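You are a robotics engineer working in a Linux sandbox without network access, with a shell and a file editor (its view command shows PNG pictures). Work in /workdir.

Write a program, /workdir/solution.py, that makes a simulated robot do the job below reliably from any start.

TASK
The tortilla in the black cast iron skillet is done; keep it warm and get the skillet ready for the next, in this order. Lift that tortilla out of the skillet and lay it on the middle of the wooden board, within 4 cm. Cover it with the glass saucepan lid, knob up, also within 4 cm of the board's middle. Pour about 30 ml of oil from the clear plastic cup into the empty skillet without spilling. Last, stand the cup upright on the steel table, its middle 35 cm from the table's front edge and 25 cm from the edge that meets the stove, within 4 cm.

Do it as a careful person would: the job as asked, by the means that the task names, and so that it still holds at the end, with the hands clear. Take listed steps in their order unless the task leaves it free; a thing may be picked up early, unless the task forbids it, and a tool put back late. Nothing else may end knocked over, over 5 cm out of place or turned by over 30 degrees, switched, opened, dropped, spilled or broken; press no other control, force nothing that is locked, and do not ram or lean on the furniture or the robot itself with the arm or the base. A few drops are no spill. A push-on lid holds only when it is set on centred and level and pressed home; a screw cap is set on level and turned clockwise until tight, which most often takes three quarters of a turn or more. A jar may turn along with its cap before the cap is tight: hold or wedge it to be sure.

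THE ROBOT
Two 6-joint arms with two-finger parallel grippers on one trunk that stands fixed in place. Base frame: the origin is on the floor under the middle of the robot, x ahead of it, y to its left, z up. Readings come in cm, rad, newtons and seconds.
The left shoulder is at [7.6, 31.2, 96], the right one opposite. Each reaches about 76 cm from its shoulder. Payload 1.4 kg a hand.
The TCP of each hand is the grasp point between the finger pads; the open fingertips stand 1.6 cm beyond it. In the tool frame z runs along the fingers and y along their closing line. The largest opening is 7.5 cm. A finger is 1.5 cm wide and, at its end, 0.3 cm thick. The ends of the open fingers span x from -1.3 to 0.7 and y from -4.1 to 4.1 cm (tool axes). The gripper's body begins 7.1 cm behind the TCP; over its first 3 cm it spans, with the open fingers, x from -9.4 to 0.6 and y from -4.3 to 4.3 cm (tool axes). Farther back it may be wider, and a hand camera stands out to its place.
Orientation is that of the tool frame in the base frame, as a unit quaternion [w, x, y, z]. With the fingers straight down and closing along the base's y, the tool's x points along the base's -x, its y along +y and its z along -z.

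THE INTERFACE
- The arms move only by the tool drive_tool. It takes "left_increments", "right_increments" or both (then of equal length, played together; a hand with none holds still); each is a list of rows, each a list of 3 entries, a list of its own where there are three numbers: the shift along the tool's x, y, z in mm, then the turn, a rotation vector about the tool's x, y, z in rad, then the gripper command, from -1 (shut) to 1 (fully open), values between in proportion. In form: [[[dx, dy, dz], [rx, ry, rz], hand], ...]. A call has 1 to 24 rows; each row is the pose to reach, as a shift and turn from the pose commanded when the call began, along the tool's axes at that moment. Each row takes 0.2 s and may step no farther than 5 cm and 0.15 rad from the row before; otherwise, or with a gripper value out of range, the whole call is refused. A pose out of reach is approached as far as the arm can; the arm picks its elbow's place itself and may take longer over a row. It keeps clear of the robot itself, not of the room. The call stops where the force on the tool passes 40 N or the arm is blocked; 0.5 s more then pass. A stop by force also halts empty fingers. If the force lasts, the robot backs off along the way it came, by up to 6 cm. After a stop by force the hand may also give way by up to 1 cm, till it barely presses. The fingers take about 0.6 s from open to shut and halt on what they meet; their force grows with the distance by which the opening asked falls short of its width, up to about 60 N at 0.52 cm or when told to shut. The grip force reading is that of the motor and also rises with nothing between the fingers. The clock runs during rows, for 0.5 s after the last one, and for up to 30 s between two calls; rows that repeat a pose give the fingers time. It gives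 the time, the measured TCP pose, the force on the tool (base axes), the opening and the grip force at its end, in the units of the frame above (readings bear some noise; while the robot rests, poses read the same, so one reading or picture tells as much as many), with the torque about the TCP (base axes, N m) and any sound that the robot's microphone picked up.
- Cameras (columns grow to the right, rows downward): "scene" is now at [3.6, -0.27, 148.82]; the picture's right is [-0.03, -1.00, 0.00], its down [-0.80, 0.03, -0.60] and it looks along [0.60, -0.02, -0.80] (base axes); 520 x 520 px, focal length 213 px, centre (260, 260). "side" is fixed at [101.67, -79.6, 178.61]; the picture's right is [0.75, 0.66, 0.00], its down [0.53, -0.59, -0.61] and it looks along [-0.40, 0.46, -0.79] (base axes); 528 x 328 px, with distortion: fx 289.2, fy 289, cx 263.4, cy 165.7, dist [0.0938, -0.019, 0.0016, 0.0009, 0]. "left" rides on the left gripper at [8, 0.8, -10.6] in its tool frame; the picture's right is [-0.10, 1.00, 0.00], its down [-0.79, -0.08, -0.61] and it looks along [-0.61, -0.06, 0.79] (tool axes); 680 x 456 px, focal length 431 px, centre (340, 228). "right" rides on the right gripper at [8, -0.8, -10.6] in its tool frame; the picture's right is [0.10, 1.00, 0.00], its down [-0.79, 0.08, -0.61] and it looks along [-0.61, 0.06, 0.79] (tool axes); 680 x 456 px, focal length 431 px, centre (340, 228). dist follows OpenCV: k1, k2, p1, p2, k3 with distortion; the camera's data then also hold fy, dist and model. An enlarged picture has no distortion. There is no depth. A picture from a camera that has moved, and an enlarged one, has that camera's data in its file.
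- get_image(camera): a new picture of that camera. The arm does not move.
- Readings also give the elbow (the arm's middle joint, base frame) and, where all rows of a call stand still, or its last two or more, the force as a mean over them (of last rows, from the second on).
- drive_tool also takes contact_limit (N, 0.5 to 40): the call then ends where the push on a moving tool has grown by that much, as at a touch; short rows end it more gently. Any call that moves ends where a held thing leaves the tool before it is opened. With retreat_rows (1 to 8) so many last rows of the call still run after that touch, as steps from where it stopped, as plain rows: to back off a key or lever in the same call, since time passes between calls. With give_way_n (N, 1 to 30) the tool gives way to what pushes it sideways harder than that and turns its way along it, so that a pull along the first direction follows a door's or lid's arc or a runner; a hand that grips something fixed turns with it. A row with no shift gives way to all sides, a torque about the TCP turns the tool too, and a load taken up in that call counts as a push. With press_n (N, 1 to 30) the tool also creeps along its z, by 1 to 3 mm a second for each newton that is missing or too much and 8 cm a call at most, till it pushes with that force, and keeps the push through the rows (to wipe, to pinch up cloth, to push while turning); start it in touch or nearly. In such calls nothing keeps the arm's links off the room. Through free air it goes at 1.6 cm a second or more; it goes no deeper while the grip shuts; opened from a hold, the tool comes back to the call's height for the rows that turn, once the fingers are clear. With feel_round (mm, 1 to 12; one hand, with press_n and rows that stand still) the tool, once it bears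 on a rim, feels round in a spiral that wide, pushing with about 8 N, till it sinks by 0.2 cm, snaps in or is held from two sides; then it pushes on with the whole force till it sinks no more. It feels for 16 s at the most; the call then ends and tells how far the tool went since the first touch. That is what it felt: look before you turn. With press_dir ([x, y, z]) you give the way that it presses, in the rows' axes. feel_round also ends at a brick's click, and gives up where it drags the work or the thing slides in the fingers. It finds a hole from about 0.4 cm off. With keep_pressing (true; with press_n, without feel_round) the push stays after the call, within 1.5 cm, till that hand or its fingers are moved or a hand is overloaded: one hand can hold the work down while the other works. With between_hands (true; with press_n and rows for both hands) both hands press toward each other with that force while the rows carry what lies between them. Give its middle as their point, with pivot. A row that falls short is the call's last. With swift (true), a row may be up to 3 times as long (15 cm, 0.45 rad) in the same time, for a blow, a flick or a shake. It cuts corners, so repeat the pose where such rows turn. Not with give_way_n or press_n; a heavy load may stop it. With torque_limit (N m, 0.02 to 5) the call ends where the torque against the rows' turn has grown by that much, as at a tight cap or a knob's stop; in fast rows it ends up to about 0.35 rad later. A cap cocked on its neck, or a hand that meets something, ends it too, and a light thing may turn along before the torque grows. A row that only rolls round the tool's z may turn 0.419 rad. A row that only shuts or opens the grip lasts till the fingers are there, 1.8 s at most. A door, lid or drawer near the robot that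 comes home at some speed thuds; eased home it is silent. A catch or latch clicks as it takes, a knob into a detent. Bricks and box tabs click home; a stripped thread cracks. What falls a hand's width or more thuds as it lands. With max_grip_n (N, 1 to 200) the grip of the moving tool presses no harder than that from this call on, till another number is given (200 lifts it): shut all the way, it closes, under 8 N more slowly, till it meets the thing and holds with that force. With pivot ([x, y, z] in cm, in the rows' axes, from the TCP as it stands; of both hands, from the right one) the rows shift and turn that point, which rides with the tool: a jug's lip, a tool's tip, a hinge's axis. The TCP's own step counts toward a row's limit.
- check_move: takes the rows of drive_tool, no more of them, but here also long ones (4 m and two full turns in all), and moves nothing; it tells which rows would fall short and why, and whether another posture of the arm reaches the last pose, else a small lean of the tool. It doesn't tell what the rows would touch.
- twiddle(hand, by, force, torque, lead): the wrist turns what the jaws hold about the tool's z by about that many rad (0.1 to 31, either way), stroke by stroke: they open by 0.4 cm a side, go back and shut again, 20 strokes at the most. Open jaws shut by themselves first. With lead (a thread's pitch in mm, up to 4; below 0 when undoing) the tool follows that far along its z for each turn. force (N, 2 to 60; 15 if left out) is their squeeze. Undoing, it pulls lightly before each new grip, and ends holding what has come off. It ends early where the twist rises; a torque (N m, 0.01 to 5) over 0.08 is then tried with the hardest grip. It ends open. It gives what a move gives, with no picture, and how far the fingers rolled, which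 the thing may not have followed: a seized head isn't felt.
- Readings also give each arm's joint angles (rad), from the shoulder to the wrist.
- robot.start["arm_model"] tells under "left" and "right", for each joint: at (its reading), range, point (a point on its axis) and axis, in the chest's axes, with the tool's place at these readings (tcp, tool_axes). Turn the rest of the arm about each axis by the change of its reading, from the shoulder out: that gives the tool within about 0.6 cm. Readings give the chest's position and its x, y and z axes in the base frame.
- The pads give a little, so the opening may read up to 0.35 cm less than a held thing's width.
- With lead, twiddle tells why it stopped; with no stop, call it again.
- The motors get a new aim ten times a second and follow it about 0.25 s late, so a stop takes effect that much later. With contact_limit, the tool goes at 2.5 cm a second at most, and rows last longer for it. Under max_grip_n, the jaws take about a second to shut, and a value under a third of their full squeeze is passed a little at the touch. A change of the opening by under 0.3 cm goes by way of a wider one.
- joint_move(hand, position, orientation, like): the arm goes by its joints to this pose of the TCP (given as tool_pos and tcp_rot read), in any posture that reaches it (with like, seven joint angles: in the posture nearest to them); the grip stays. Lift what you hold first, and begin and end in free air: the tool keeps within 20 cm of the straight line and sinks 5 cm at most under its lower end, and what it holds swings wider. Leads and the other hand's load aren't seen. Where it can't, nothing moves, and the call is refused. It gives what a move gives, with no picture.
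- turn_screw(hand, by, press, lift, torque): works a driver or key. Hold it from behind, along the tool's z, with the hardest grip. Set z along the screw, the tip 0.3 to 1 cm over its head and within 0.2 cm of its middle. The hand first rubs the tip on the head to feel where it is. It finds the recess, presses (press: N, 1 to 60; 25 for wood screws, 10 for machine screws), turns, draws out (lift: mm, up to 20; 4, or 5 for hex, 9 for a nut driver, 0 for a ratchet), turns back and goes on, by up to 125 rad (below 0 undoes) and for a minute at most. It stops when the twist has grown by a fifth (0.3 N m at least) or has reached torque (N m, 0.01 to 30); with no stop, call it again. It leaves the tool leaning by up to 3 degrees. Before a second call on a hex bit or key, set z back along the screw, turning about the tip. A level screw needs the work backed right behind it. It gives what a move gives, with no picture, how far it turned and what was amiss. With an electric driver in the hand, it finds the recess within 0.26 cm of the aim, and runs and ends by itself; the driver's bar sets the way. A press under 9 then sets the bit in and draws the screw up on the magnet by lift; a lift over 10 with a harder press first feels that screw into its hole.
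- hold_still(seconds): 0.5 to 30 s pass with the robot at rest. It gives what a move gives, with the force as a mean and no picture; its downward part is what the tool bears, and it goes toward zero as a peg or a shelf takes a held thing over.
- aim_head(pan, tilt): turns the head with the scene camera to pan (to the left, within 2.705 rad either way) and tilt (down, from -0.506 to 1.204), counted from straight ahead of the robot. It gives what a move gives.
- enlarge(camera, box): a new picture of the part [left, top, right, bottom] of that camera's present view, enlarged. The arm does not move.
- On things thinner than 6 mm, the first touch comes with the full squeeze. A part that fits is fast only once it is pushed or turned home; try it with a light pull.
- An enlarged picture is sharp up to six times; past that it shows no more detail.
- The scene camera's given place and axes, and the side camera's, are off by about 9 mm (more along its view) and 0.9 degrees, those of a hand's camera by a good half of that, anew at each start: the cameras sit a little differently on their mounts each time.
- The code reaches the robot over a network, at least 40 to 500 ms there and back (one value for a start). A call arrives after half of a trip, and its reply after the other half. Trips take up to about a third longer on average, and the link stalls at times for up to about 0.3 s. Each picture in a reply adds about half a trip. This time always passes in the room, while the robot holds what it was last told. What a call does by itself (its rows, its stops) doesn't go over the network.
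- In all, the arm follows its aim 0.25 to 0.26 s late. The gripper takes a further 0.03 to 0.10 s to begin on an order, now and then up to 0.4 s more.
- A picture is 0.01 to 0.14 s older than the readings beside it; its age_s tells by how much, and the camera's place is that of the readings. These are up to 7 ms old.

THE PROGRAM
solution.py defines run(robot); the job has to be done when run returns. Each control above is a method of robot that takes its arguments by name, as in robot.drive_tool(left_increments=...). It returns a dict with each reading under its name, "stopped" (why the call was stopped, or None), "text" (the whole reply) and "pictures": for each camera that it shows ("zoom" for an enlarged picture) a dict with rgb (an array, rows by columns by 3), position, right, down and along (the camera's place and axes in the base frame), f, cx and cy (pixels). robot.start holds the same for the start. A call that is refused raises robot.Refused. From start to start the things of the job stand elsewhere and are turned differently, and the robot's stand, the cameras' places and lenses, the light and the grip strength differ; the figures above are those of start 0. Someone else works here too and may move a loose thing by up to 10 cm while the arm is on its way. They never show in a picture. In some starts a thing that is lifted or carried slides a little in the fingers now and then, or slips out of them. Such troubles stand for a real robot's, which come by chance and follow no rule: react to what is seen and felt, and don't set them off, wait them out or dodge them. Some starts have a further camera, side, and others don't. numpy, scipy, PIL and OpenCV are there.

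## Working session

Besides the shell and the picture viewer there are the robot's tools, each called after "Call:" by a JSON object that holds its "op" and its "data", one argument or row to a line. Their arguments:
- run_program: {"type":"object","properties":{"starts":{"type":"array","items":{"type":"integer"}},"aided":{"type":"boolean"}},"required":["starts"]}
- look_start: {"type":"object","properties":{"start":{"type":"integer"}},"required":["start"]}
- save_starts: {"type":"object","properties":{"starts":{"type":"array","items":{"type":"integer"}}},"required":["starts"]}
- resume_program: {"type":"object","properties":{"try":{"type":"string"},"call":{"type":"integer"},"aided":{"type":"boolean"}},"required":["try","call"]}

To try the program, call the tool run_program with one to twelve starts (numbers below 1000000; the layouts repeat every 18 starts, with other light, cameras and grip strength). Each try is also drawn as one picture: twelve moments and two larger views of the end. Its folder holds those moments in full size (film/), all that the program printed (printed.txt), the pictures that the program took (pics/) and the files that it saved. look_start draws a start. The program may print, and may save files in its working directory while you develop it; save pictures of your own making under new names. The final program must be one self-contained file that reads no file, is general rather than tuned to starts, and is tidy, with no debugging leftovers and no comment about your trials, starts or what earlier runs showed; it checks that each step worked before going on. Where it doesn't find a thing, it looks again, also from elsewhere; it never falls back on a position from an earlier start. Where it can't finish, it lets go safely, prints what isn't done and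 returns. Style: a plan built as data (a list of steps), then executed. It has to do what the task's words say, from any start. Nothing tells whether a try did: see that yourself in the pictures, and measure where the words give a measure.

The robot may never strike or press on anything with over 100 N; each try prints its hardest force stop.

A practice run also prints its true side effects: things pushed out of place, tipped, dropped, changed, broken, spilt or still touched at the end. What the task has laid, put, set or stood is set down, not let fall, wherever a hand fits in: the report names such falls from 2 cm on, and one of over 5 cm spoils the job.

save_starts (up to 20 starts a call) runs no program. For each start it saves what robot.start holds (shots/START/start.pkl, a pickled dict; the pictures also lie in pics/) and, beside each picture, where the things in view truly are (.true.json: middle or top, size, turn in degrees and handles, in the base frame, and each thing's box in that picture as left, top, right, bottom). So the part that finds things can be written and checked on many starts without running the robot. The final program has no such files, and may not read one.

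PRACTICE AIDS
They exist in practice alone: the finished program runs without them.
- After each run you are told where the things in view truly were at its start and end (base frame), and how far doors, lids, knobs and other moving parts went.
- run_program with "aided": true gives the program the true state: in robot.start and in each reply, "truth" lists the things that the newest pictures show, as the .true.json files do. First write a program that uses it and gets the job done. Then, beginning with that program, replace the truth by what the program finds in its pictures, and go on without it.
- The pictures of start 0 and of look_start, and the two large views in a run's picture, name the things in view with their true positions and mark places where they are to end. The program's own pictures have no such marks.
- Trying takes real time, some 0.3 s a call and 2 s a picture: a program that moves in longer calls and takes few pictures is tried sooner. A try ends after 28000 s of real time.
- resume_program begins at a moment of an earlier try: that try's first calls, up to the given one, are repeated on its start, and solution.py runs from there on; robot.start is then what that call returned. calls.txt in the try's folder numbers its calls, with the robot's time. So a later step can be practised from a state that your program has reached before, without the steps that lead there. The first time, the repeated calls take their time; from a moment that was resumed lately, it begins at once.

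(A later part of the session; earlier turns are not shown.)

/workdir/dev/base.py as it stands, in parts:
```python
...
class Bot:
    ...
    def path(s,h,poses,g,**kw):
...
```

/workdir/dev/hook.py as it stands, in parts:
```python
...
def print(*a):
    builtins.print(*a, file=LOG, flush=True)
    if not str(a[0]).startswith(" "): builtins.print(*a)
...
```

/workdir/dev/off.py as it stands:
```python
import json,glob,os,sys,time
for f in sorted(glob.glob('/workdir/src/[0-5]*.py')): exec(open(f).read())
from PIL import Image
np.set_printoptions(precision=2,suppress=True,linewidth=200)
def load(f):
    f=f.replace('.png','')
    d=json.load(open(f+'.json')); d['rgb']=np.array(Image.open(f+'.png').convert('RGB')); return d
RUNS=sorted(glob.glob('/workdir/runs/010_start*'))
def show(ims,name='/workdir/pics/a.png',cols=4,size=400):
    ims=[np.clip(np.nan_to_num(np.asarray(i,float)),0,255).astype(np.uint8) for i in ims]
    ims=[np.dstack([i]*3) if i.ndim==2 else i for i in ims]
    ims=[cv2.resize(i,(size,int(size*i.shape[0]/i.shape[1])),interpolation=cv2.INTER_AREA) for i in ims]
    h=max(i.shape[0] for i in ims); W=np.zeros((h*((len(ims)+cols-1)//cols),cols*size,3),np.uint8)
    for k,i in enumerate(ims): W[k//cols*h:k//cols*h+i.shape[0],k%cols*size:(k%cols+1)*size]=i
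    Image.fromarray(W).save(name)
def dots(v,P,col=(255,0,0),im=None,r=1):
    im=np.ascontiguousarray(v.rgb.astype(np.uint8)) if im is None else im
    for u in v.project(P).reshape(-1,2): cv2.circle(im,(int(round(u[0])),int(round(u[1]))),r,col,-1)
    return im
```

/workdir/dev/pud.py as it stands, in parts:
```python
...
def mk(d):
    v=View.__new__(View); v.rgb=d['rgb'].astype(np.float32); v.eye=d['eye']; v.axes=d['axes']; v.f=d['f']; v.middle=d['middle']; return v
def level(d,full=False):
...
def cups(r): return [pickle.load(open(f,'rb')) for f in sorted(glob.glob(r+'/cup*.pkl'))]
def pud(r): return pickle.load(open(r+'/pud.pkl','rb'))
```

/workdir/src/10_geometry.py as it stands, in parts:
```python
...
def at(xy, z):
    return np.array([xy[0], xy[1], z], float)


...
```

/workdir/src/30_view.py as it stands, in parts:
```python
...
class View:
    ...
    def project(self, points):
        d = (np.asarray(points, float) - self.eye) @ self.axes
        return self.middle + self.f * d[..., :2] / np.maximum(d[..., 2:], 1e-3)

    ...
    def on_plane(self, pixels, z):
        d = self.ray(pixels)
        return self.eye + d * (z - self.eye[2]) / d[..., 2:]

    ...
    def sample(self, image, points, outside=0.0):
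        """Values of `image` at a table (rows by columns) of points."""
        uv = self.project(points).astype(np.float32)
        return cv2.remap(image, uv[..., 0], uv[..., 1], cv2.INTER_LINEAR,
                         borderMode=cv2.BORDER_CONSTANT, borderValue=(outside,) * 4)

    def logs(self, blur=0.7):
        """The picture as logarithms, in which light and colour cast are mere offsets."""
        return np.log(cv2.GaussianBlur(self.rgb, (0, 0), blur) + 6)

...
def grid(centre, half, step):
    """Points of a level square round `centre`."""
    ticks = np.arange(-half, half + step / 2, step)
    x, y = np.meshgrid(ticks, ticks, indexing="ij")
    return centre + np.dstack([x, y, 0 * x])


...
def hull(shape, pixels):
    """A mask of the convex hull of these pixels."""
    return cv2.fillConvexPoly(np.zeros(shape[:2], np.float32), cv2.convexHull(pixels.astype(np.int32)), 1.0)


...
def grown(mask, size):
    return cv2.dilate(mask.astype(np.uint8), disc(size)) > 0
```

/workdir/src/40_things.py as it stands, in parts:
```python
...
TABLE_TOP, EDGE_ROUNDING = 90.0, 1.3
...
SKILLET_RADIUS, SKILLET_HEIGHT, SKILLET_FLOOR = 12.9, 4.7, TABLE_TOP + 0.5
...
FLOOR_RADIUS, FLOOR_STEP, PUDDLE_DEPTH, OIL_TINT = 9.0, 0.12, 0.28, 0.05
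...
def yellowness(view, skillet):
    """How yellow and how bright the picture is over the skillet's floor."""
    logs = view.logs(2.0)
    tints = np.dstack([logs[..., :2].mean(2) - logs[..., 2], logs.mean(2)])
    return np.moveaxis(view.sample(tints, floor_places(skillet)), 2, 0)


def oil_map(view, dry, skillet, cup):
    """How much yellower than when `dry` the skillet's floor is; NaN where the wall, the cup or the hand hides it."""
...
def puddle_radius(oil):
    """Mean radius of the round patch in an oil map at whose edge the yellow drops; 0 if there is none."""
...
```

View /tmp/m.png

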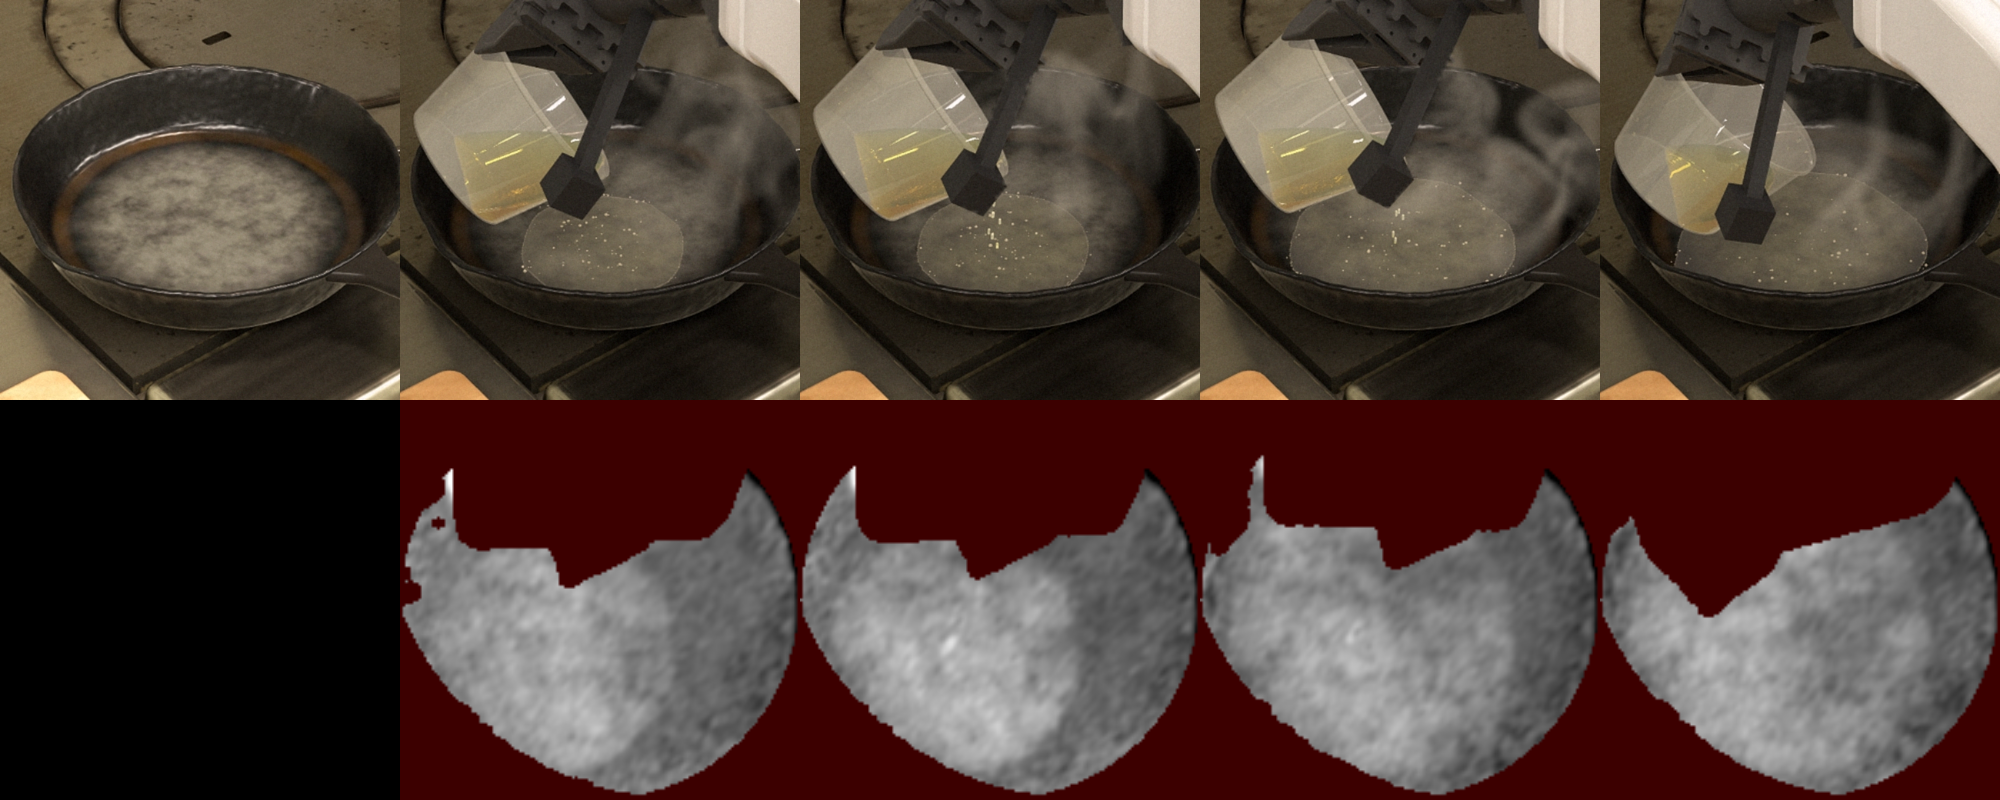

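```bash
cd /workdir; cat > dev/t19.py <<'EOF'
exec(open('/workdir/dev/pud.py').read())
ALL={}
for r in sorted(sum([glob.glob('/workdir/runs/'+a) for a in sys.argv[1:]],[])):
    if not os.path.exists(r+'/pud.pkl'): continue
    P=pud(r); sk=P[0]['skillet']; dry=yellowness(mk(P[0]),sk); out=[]
    try:
        for d in P[1:]:
            m=oil_map(mk(d),dry,d['skillet'],d['hidden']); out.append((d['t'],d['tilt'],np.pi*puddle_radius(m)**2*PUDDLE_DEPTH))
    except Exception as e: print(r,e); continue
    C=cups(r); a,b=level(C[0],True),level(C[-1],True)
    cup=(a[0]-b[0])*np.pi*((a[1]+b[1])/2*5.68/a[2])**2
    ALL[r]=(np.array(out),cup,a,b)
    o=np.array(out)
    print(r[-12:],'t0 %.0f'%o[0,0],'level %.2f'%a[0],' '.join('%.1f:%.0f'%(x[1],x[2]) for x in o if x[2]>0),'| cup %.1f'%cup)
pickle.dump(ALL,open('/tmp/all.pkl','wb'))
EOF
python3 dev/t19.py '01[6-9]*' '02*'
```

```text
017_start109 t0 248 level 2.33 54.2:3 55.6:10 55.7:16 55.7:20 55.7:22 56.0:24 57.4:24 59.2:29 59.2:37 1.1:44 | cup 39.0
017_start111 t0 230 level 2.22 50.2:5 51.0:10 51.1:15 51.1:16 51.0:18 51.8:19 52.4:21 52.7:24 52.7:27 52.7:29 52.7:30 52.7:31 2.8:34 | cup 28.3
017_start113 t0 285 level 2.31 56.0:3 57.1:8 57.1:13 57.1:16 57.1:18 57.6:20 58.0:21 58.0:23 58.3:24 58.2:24 58.9:24 59.3:25 59.8:27 59.8:30 1.1:35 | cup 32.5
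017_start116 t0 320 level 2.28 53.4:4 54.0:10 54.0:14 54.0:16 54.0:19 54.2:20 55.0:23 55.8:25 56.0:28 56.0:31 2.2:8 | cup 31.6
017_start120 t0 246 level 2.25 51.5:3 52.6:9 52.6:13 53.1:16 54.2:19 54.6:24 54.6:27 54.6:30 54.6:31 56.1:32 | cup 35.9
017_start122 t0 204 level 2.35 54.8:2 55.4:6 56.2:11 56.4:14 56.7:16 57.5:19 58.8:23 58.8:27 60.2:30 61.2:35 1.0:25 | cup 38.5
018_start111 t0 230 level 2.22 49.5:2 50.7:5 51.2:10 51.2:13 51.2:16 51.2:17 51.3:18 51.9:20 52.2:22 52.2:23 52.2:23 52.6:24 53.1:24 53.5:27 53.5:30 40.1:32 40.1:33 40.1:32 | cup 31.0
018_start113 t0 209 level 2.30 55.0:4 55.6:8 55.6:12 55.6:15 55.6:16 56.1:17 56.6:18 57.4:18 58.1:21 58.1:26 58.1:28 40.3:32 40.3:32 40.3:32 | cup 29.8
018_start200 t0 220 level 2.24 51.2:3 52.3:7 52.5:11 52.5:15 52.5:17 52.5:18 52.8:20 53.4:20 53.6:22 53.9:24 53.9:27 40.3:35 40.3:34 40.3:35 | cup 28.1
018_start201 t0 208 level 2.33 48.5:2 49.6:3 50.5:7 51.1:11 51.1:14 51.1:17 51.1:18 51.3:20 51.6:20 52.0:22 52.0:24 52.0:24 52.0:25 52.5:26 52.9:27 52.9:28 52.9:28 52.9:30 40.0:31 40.0:31 40.0:31 | cup 27.7
018_start203 t0 269 level 2.32 55.2:6 55.8:12 55.8:16 55.9:17 56.1:18 56.7:19 57.3:21 57.8:25 57.8:29 40.4:34 40.4:34 40.4:34 | cup 32.4
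020_start111 t0 236 level 2.22 49.9:3 50.6:6 51.2:11 51.2:14 51.2:17 51.2:20 51.2:21 51.2:22 51.3:23 51.4:23 51.6:25 51.6:25 51.9:26 52.4:26 52.5:27 52.8:28 53.2:29 53.2:30 39.9:32 39.9:32 39.9:30 | cup 29.5
020_start202 t0 244 level 2.39 52.5:4 53.4:9 53.4:14 53.4:17 53.4:19 54.2:19 54.4:20 55.2:21 55.9:25 55.9:28 40.2:31 40.2:31 40.2:31 | cup 27.1
020_start204 t0 468 level 2.21 52.6:5 53.0:11 53.0:15 53.0:17 53.0:19 53.0:21 53.7:21 53.7:22 54.3:24 54.4:26 54.4:27 54.4:27 54.4:28 54.8:29 54.8:30 40.0:37 40.0:35 40.0:40 | cup 27.8
020_start205 t0 258 level 2.31 53.6:3 54.7:7 55.3:11 55.5:14 56.1:17 56.1:21 56.1:25 56.1:25 56.1:25 56.5:26 56.8:28 57.3:30 40.1:31 40.1:31 40.1:32 | cup 29.2
020_start206 t0 234 level 2.33 53.7:5 54.6:11 54.6:15 54.6:18 54.6:20 54.4:22 54.4:24 54.4:26 54.4:25 54.4:25 55.0:26 55.4:26 55.8:27 56.2:29 40.3:34 40.3:34 40.3:33 | cup 30.0
020_start207 t0 212 level 2.37 51.2:2 52.0:5 52.8:10 52.8:13 52.8:16 52.8:18 53.1:20 53.1:21 53.6:21 54.1:21 54.7:23 55.0:26 55.0:29 40.2:33 40.2:34 40.2:33 | cup 28.7
020_start208 t0 240 level 2.30 53.7:4 54.4:10 54.4:13 54.4:15 54.5:16 55.1:17 55.4:20 56.1:22 56.1:26 56.1:28 40.0:30 40.0:30 40.0:30 | cup 27.7
020_start209 t0 213 level 2.44 49.7:5 50.3:9 50.4:13 50.4:15 50.4:18 50.4:20 50.4:21 50.8:22 50.8:23 50.9:23 51.5:23 52.3:24 52.3:26 52.3:28 40.4:33 40.4:33 40.4:33 | cup 27.7
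021_start202 t0 299 level 2.38 53.5:2 54.7:6 55.3:10 55.3:14 56.2:16 56.3:20 56.3:22 56.3:24 56.4:25 56.3:26 56.5:26 56.9:26 57.1:27 57.7:28 57.9:30 40.5:33 40.5:34 40.5:34 | cup 35.6
021_start204 t0 283 level 2.23 51.1:3 52.1:7 52.2:12 52.2:15 52.2:17 52.1:19 52.7:20 52.8:21 53.6:20 53.8:23 54.1:24 54.1:26 54.1:29 40.2:33 40.2:31 40.2:33 | cup 28.5
021_start210 t0 215 level 2.38 49.6:2 51.0:4 51.6:9 51.6:13 51.6:16 51.6:17 51.7:18 52.4:19 52.8:21 52.8:22 52.8:25 53.0:27 53.0:28 53.0:30 40.3:31 40.3:31 40.3:31 | cup 28.1
021_start211 t0 211 level 2.35 56.3:2 57.5:5 57.9:10 57.9:13 57.9:16 57.9:17 58.3:19 58.4:20 58.8:21 59.1:22 59.4:22 60.0:23 60.4:25 60.4:28 40.4:32 40.4:32 40.4:32 | cup 31.1
021_start212 t0 208 level 2.34 56.4:2 57.2:4 57.9:8 58.2:12 58.2:15 58.2:17 58.2:19 58.2:21 58.6:21 58.9:22 58.9:24 59.0:25 59.0:25 59.3:25 59.6:26 60.0:27 60.0:28 60.0:30 40.5:32 40.5:32 40.5:32 | cup 26.3
021_start213 t0 218 level 2.39 52.0:3 53.3:7 53.4:11 53.4:15 53.4:17 53.4:19 53.9:21 53.9:22 53.9:23 54.2:24 54.5:25 54.5:25 54.6:27 54.6:27 54.6:27 55.4:27 55.8:28 56.1:29 56.1:30 40.5:31 40.5:32 40.5:31 | cup 26.6
021_start214 t0 224 level 2.40 48.2:2 49.3:7 49.3:12 49.4:14 49.4:17 49.4:19 49.4:20 49.5:22 49.4:23 49.4:24 50.0:25 49.9:25 50.5:25 50.6:25 51.4:25 51.4:26 51.7:28 40.0:34 40.0:33 40.0:33 | cup 26.1
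021_start215 t0 207 level 2.37 55.3:3 55.9:8 55.9:12 55.9:14 56.0:16 56.0:17 56.5:18 56.9:20 56.9:21 57.4:22 57.8:22 58.4:23 58.5:26 58.5:28 40.6:32 40.6:32 40.6:32 | cup 28.9
021_start216 t0 235 level 2.31 51.0:3 51.8:7 52.4:11 52.5:13 53.2:17 53.1:19 53.1:21 53.2:21 53.3:23 53.6:24 53.5:25 54.1:24 54.4:26 54.6:28 40.0:31 40.0:31 40.0:32 | cup 29.6
021_start217 t0 241 level 2.26 55.2:4 55.7:8 55.9:12 55.9:15 56.2:17 56.6:17 57.5:19 57.7:23 57.7:23 57.7:24 58.1:26 58.4:27 58.4:28 58.4:32 40.3:33 40.3:33 40.3:34 | cup 31.4
022_start218 t0 562 level 2.33 51.2:2 52.1:6 52.8:12 52.7:15 52.7:17 53.0:18 53.4:20 53.8:21 53.9:24 53.9:26 53.9:27 53.9:27 54.5:28 54.9:27 54.9:29 55.4:29 55.8:30 40.4:35 40.4:36 40.4:32 | cup 35.1
022_start219 t0 679 level 2.36 49.9:2 50.8:4 51.8:7 52.5:11 53.3:15 53.3:20 53.3:22 53.3:23 53.2:23 54.2:24 54.1:24 54.4:24 55.2:17 55.5:17 55.8:18 56.1:18 56.4:18 57.3:19 57.9:19 57.8:20 58.5:20 58.9:18 59.5:38 40.2:36 40.2:36 40.2:27 | cup 52.1
022_start220 t0 470 level 2.28 51.3:2 52.1:4 52.7:8 53.3:11 53.3:15 53.4:18 53.4:19 53.3:20 53.4:21 53.9:22 54.2:23 54.2:25 54.2:25 54.2:25 54.9:25 55.4:26 55.4:29 40.4:33 40.4:33 40.4:33 | cup 29.2
022_start221 t0 335 level 2.26 55.1:4 55.9:9 55.9:13 55.9:16 55.9:17 56.2:18 56.9:19 57.2:21 57.2:24 57.2:26 57.2:25 57.8:26 57.8:28 57.8:28 58.2:30 40.4:31 40.4:31 40.4:31 | cup 29.6
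```

```bash
cd /workdir; python3 - <<'EOF'
exec(open('/workdir/dev/pud.py').read())
ims=[]
for r,idx in (('022_start219',(13,21,27)),('021_start212',(14,18,-1))):
    P=pud('/workdir/runs/'+r)
    for i in idx:
        im=P[i]['rgb']; print(im.shape); h=im.shape[0]
        ims.append(cv2.resize(im[int(h*.3):int(h*.85),int(h*.1):int(h*.92)],(660,440),interpolation=cv2.INTER_CUBIC))
cv2.imwrite('/tmp/m.png',np.vstack([np.hstack(ims[:3]),np.hstack(ims[3:])])[...,::-1])
EOF
```

```text
(520, 520, 3)
(520, 520, 3)
(520, 520, 3)
(520, 520, 3)
(520, 520, 3)
(520, 520, 3)
```

View /tmp/m.png

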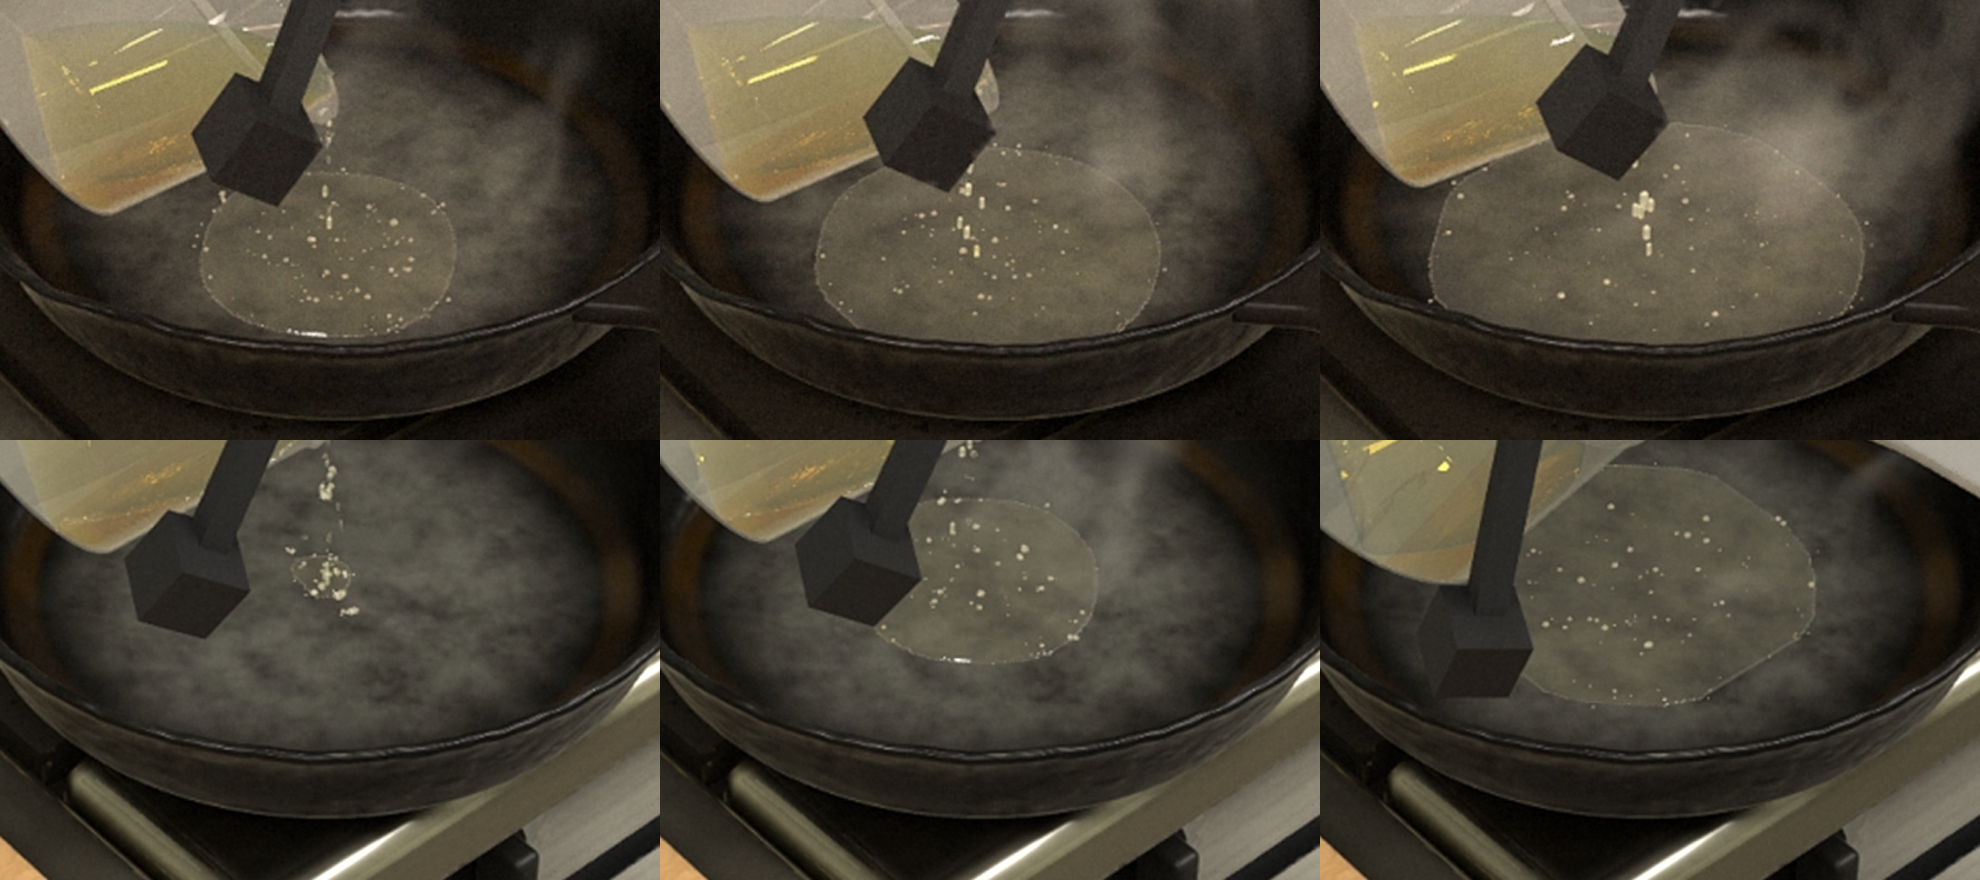

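```bash
cd /workdir; python3 - <<'EOF'
import numpy as np
def kept(theta,r0=4.22,r1=5.62,h=7.55):
    z=(np.arange(300)+.5)/300*h; r=r0+(r1-r0)*z/h
    # plane through lip at x=r1,z=h ; liquid where x*sin - (z-h)*cos... 
    x0=r1-(h-z)/np.tan(theta)
    x0=np.clip(x0,-r,r)
    A=r*r*np.arccos(x0/r)-x0*np.sqrt(r*r-x0*x0)
    return A.sum()*h/300
for t in range(46,66,1): print(t,round(kept(np.radians(t)),1))
EOF
for r in runs/02[0-2]*; do echo -n "$r "; grep " oil " $r/log.txt | awk '{for(i=1;i<=NF;i++) if($i=="tilt") n=i; printf "%s/%s ", $4, $(n+1)}' | sed 's/0.0\/[0-9]* //g'; echo; done; python3 -c "
import json,glob
f=sorted(glob.glob('/workdir/shots/*/pics/*scene*.true.json')+glob.glob('/workdir/shots/*/*scene*.true.json'))[0]; print(open(f).read()[:2500])"
```

```text
46 147.8
47 139.7
48 131.9
49 124.4
50 117.1
51 110.1
52 103.4
53 96.9
54 90.6
55 84.6
56 78.8
57 73.2
58 67.8
59 62.7
60 57.7
61 53.0
62 48.4
63 44.0
64 39.8
65 35.8
runs/020_start111 3.1/53 6.3/54 10.6/55 14.3/55 17.2/55 19.7/55 21.5/55 22.2/55 22.9/55 23.4/55 25.3/55 25.3/55 26.3/55 26.1/56 26.7/56 27.7/56 28.7/56 29.8/56 32.4/44 32.0/44 30.2/44 32/ 
runs/020_start202 3.8/53 9.0/54 14.0/54 16.7/54 18.8/54 19.5/55 19.8/55 20.8/56 24.7/57 27.6/57 31.4/41 31.3/41 31.4/41 31/ 
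runs/020_start204 4.9/54 10.7/54 15.2/54 17.1/54 19.0/54 20.5/54 20.9/55 22.4/55 23.7/56 26.0/56 27.4/56 27.3/56 27.7/56 28.6/56 336.8/42 35.0/42 40.2/42 37/ 
runs/020_start205 2.9/53 7.2/54 11.2/54 14.5/55 17.4/55 21.4/55 24.9/55 25.3/55 25.2/55 26.0/56 27.6/56 29.6/56 31.4/39 31.4/39 31.6/39 31/ 
runs/020_start206 4.8/54 10.6/55 14.8/55 17.8/55 20.4/55 22.1/55 23.8/55 25.6/55 25.1/55 25.2/55 25.9/55 25.7/56 27.4/56 29.1/56 33.6/40 33.9/40 33.4/40 34/ 
runs/020_start207 2.1/53 5.2/54 9.8/54 13.2/54 16.1/54 18.2/54 20.4/55 20.5/55 20.9/55 20.9/56 22.8/56 25.8/57 28.7/57 32.9/42 33.5/42 33.5/42 33/ 
runs/020_start208 4.5/54 9.5/55 13.2/55 15.0/55 16.3/55 17.4/55 19.6/56 22.5/56 25.7/56 27.8/56 29.8/40 29.6/40 330/ 
runs/020_start209 4.8/54 9.3/54 13.0/54 15.5/54 17.9/54 19.9/54 20.8/54 22.5/55 22.9/55 23.0/55 22.9/56 23.9/57 25.7/57 27.9/57 33.4/45 33.2/45 33.0/45 33/ 
runs/021_start202 2.1/53 6.1/55 9.7/55 13.6/55 16.0/56 20.3/56 22.3/56 23.8/56 24.6/56 25.5/56 25.5/57 26.4/57 26.8/57 27.7/58 30.2/58 33.3/41 33.6/41 33.8/41 34/ 
runs/021_start204 2.6/53 6.6/54 11.9/54 14.7/54 17.2/54 19.3/54 20.1/55 20.7/55 222.6/56 24.4/56 26.2/56 28.5/56 32.6/43 31.0/43 33.0/43 33/ 
runs/021_start210 1.9/53 3.5/54 9.1/55 13.0/55 15.5/55 17.1/55 18.2/55 19.0/55 20.6/56 22.3/56 25.1/56 26.7/56 27.6/56 29.5/56 31.0/43 31.2/43 30.9/43 31/ 
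runs/021_start211 2.1/53 4.8/54 9.7/54 13.4/54 15.7/54 17.4/54 18.9/55 20.4/55 20.9/55 22.1/56 22.2/56 22.9/57 24.9/57 28.0/57 32.3/37 32.2/37 32.0/37 32/ 
runs/021_start212 1.9/53 4.1/53 8.4/54 11.8/54 15.3/54 17.4/54 19.1/54 20.6/54 21.3/55 22.2/55 23.9/55 25.1/55 25.1/55 25.1/55 26.5/56 26.9/56 28.3/56 29.8/56 32.3/37 31.7/37 31.7/37 32/ 
runs/021_start213 3.2/53 7.0/54 11.3/54 15.0/54 17.3/54 19.1/54 20.6/55 21.9/55 22.8/55 23.9/55 24.6/55 25.3/55 27.0/56 27.0/56 27.0/56 27.1/56 27.8/57 28.7/57 29.9/57 31.2/42 31.6/42 31.5/42 31/ 
runs/021_start214 2.4/53 6.6/54 11.6/54 14.3/54 16.7/54 18.5/54 20.1/54 21.9/54 23.4/54 23.7/54 24.7/55 24.9/55 24.9/55 25.3/55 25.1/56 26.0/56 28.3/56 34.1/45 32.7/45 33.4/45 33/ 
runs/021_start215 3.4/54 7.5/54 11.5/54 14.2/54 16.5/54 16.9/54 18.2/55 221.3/55 21.6/56 21.7/56 23.4/57 26.2/57 28.1/57 32.5/39 32.0/39 32.1/39 32/ 
runs/021_start216 3.0/53 7.4/54 10.6/54 13.2/54 16.7/55 19.3/55 21.4/55 21.4/55 22.8/55 23.6/56 24.5/56 24.1/56 25.9/56 28.4/56 31.3/42 31.3/42 31.6/42 31/ 
runs/021_start217 4.3/54 8.1/54 12.4/54 15.3/54 16.5/55 16.7/55 19.3/56 22.6/56 22.6/56 24.2/56 25.6/57 26.9/57 28.5/57 31.7/57 33.3/39 33.3/39 33.6/39 33/ 
runs/022_start218 2.2/53 6.3/54 11.6/55 15.2/55 17.2/55 18.3/55 19.6/55 21.3/56 23.6/56 26.0/56 27.0/56 26.9/56 27.8/56 27.4/57 28.9/57 28.8/57 29.9/58 35.2/42 36.0/42 32.3/42 35/ 
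runs/022_start219 1.9/52 4.2/53 7.1/54 11.2/55 15.1/55 19.8/55 22.4/55 22.7/55 22.9/55 24.5/56 24.2/56 24.5/56 17.1/57 17.1/57 18.1/58 18.5/58 17.7/59 19.4/59 19.2/60 19.6/60 19.8/60 18.3/61 37.8/62 36.0/42 36.5/42 27.5/42 36/ 
runs/022_start220 1.9/52 4.0/53 7.8/54 11.4/54 14.7/54 17.5/54 19.4/54 20.4/54 20.9/54 21.8/55 23.4/55 25.0/55 25.0/55 25.1/55 25.2/56 26.3/57 29.0/57 32.7/41 33.1/41 33.2/41 33/ 
runs/022_start221 3.8/54 9.3/55 13.1/55 15.5/55 16.7/55 17.9/55 19.1/56 21.4/56 24.2/56 25.6/56 25.6/56 26.2/57 28.2/57 28.3/57 29.5/57 31.4/40 31.4/40 31.4/40 31/ 
{"time_s": 0.0, "things": [{"name": "tortilla", "centre": [56.0, -42.5, 90.6], "corners": [[63.0, -42.5, 90.6], [57.0, -35.4, 90.6], [49.2, -41.6, 90.6], [56.0, -49.6, 90.6]], "top_z": 90.6, "own_corners": [[59.5, -48.6, 90.6], [62.0, -39.1, 90.6], [52.5, -36.4, 90.6], [49.9, -46.0, 90.6]], "lies_open": 1.0, "box": [353, 222, 394, 250]}, {"name": "board", "top": [44.0, -8.0, 92.2], "size": [33.1, 22.5], "yaw": -90.0}, {"name": "saucepan lid", "centre": [44.1, 29.1, 92.9], "size": [18.0, 18.0, 5.8], "yaw": 1.0, "tilt": 0, "foot_top_z": [90.0, 95.8], "handles": [[44.1, 29.1, 95.2]], "box": [139, 248, 196, 295]}, {"name": "deli cup", "centre": [68.1, -8.7, 93.8], "size": [11.6, 11.3, 7.7], "yaw": 8.0, "tilt": 0, "foot_top_z": [90.0, 97.7], "box": [263, 192, 294, 225]}, {"name": "cast iron skillet", "centre": [59.0, -48.3, 93.4], "size": [38.3, 25.7, 6.8], "yaw": -59.0, "tilt": 0, "foot_top_z": [90.0, 96.8], "box": [341, 197, 427, 261]}, {"name": "steel table", "top": [70.0, 48.1, 90.0], "size": [150.0, 76.0], "yaw": -90.0}, {"name": "hot plate knob", "centre": [48.2, -44.0, 80.0], "handles": [[47.0, -44.0, 80.0]], "moves": "turns", "axis": [-1.0, 0.0, 0.0], "pivot": [49.8, -44.0, 80.0], "now": 180.0, "shut_open":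 [0.0, 180.0]}, {"name": "wooden board", "centre": [44.0, -8.0, 91.1], "size": [36.0, 25.0, 2.2], "yaw": -90.0, "tilt": 0, "foot_top_z": [90.0, 92.2], "box": [224, 234, 348, 304]}, {"name": "middle drawer", "centre": [46.9, 48.2, 75.4], "handles": [[27.4, 48.1, 78.5]], "moves": "slides", "axis": [-1.0, 0.0, 0.0], "now": 0.0, "shut_open": [0.0, 38.0], "box": [35, 315, 192, 339]}, {"name": "cooler handle", "centre": [60.7, 59.5, 100.0], "handles": [[57.0, 59.5, 98.5]], "moves": "turns", "axis": [0.0, -1.0, 0.0], "pivot": [70.5, 59.5, 104.0], "now": 112.0, "shut_open": [112.0, 0.0], "box": [26, 183, 131, 232]}, {"name": "offset spatula", "centre": [42.0, 74.9, 91.4], "size": [27.4, 2.6, 2.8], "yaw": -90.0, "tilt": 6, "foot_top_z": [88.7, 94.1]}, {"name": "right drawer", "centre": [46.9, 0.9, 75.4], "handles": [[27.4, 0.8, 78.5]], "moves": "slides", "axis": [-1.0, 0.0, 0.0], "now": 0.0, "shut_open": [0.0, 38.0], "box": [182, 309, 329, 333]}]}
```

```bash
cd /workdir; cat > dev/t20.py <<'EOF'
exec(open('/workdir/dev/pud.py').read())
STEP=0.05
def fplaces(sk): return grid(at(sk,SKILLET_FLOOR),9.5,STEP)
def maps(view,dryv,sk,cup):
    pl=fplaces(sk)
    def tints(v):
        l=v.logs(2.0); return v.sample(np.dstack([l[...,:2].mean(2)-l[...,2],l.mean(2)]),pl)
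    def line(v):
        g=v.logs(0.8).mean(2); return v.sample(g-cv2.GaussianBlur(g,(0,0),2.0),pl)
    yellow,bright=np.moveaxis(tints(view)-tints(dryv),2,0)
    li=line(view)-line(dryv)*0
    at_rim=view.on_plane(view.project(pl),TABLE_TOP+SKILLET_HEIGHT)
    seen=np.linalg.norm((pl-sk)[...,:2],axis=2)<9.5
    seen&=np.linalg.norm((at_rim-sk)[...,:2],axis=2)<SKILLET_RADIUS-0.4
    seen&=~grown(view.sample(hull(view.rgb.shape,view.project(cup)),pl)>0.5,21)
    seen&=~grown(bright<np.median(bright[seen])-0.3,11)
    return yellow,li,seen
if __name__=='__main__':
    ims=[]
    for r,i in (('022_start219',21),('022_start219',28),('022_start218',-1),('021_start212',22),('020_start204',-1),('021_start214',-2),('021_start213',5),('021_start211',20)):
        P=pud('/workdir/runs/'+r); d=P[i]
        y,l,s=maps(mk(d),mk(P[0]),d['skillet'],d['hidden']); sg=1.48*np.median(np.abs(l[s])); print(r,sg)
        im=np.dstack([np.clip(60+l/sg*40,0,255)]*3); im[~s]*=[0.5,0.2,0.2]; ims.append(im[::-1,::-1])
    show(ims,'/tmp/m.png',4,480)
EOF
python3 dev/t20.py
```

```text
022_start219 0.018528339
022_start219 0.014556039
022_start218 0.017324578
021_start212 0.015959395
020_start204 0.018201493
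021_start214 0.010085239
021_start213 0.017697519
021_start211 0.016091235
```

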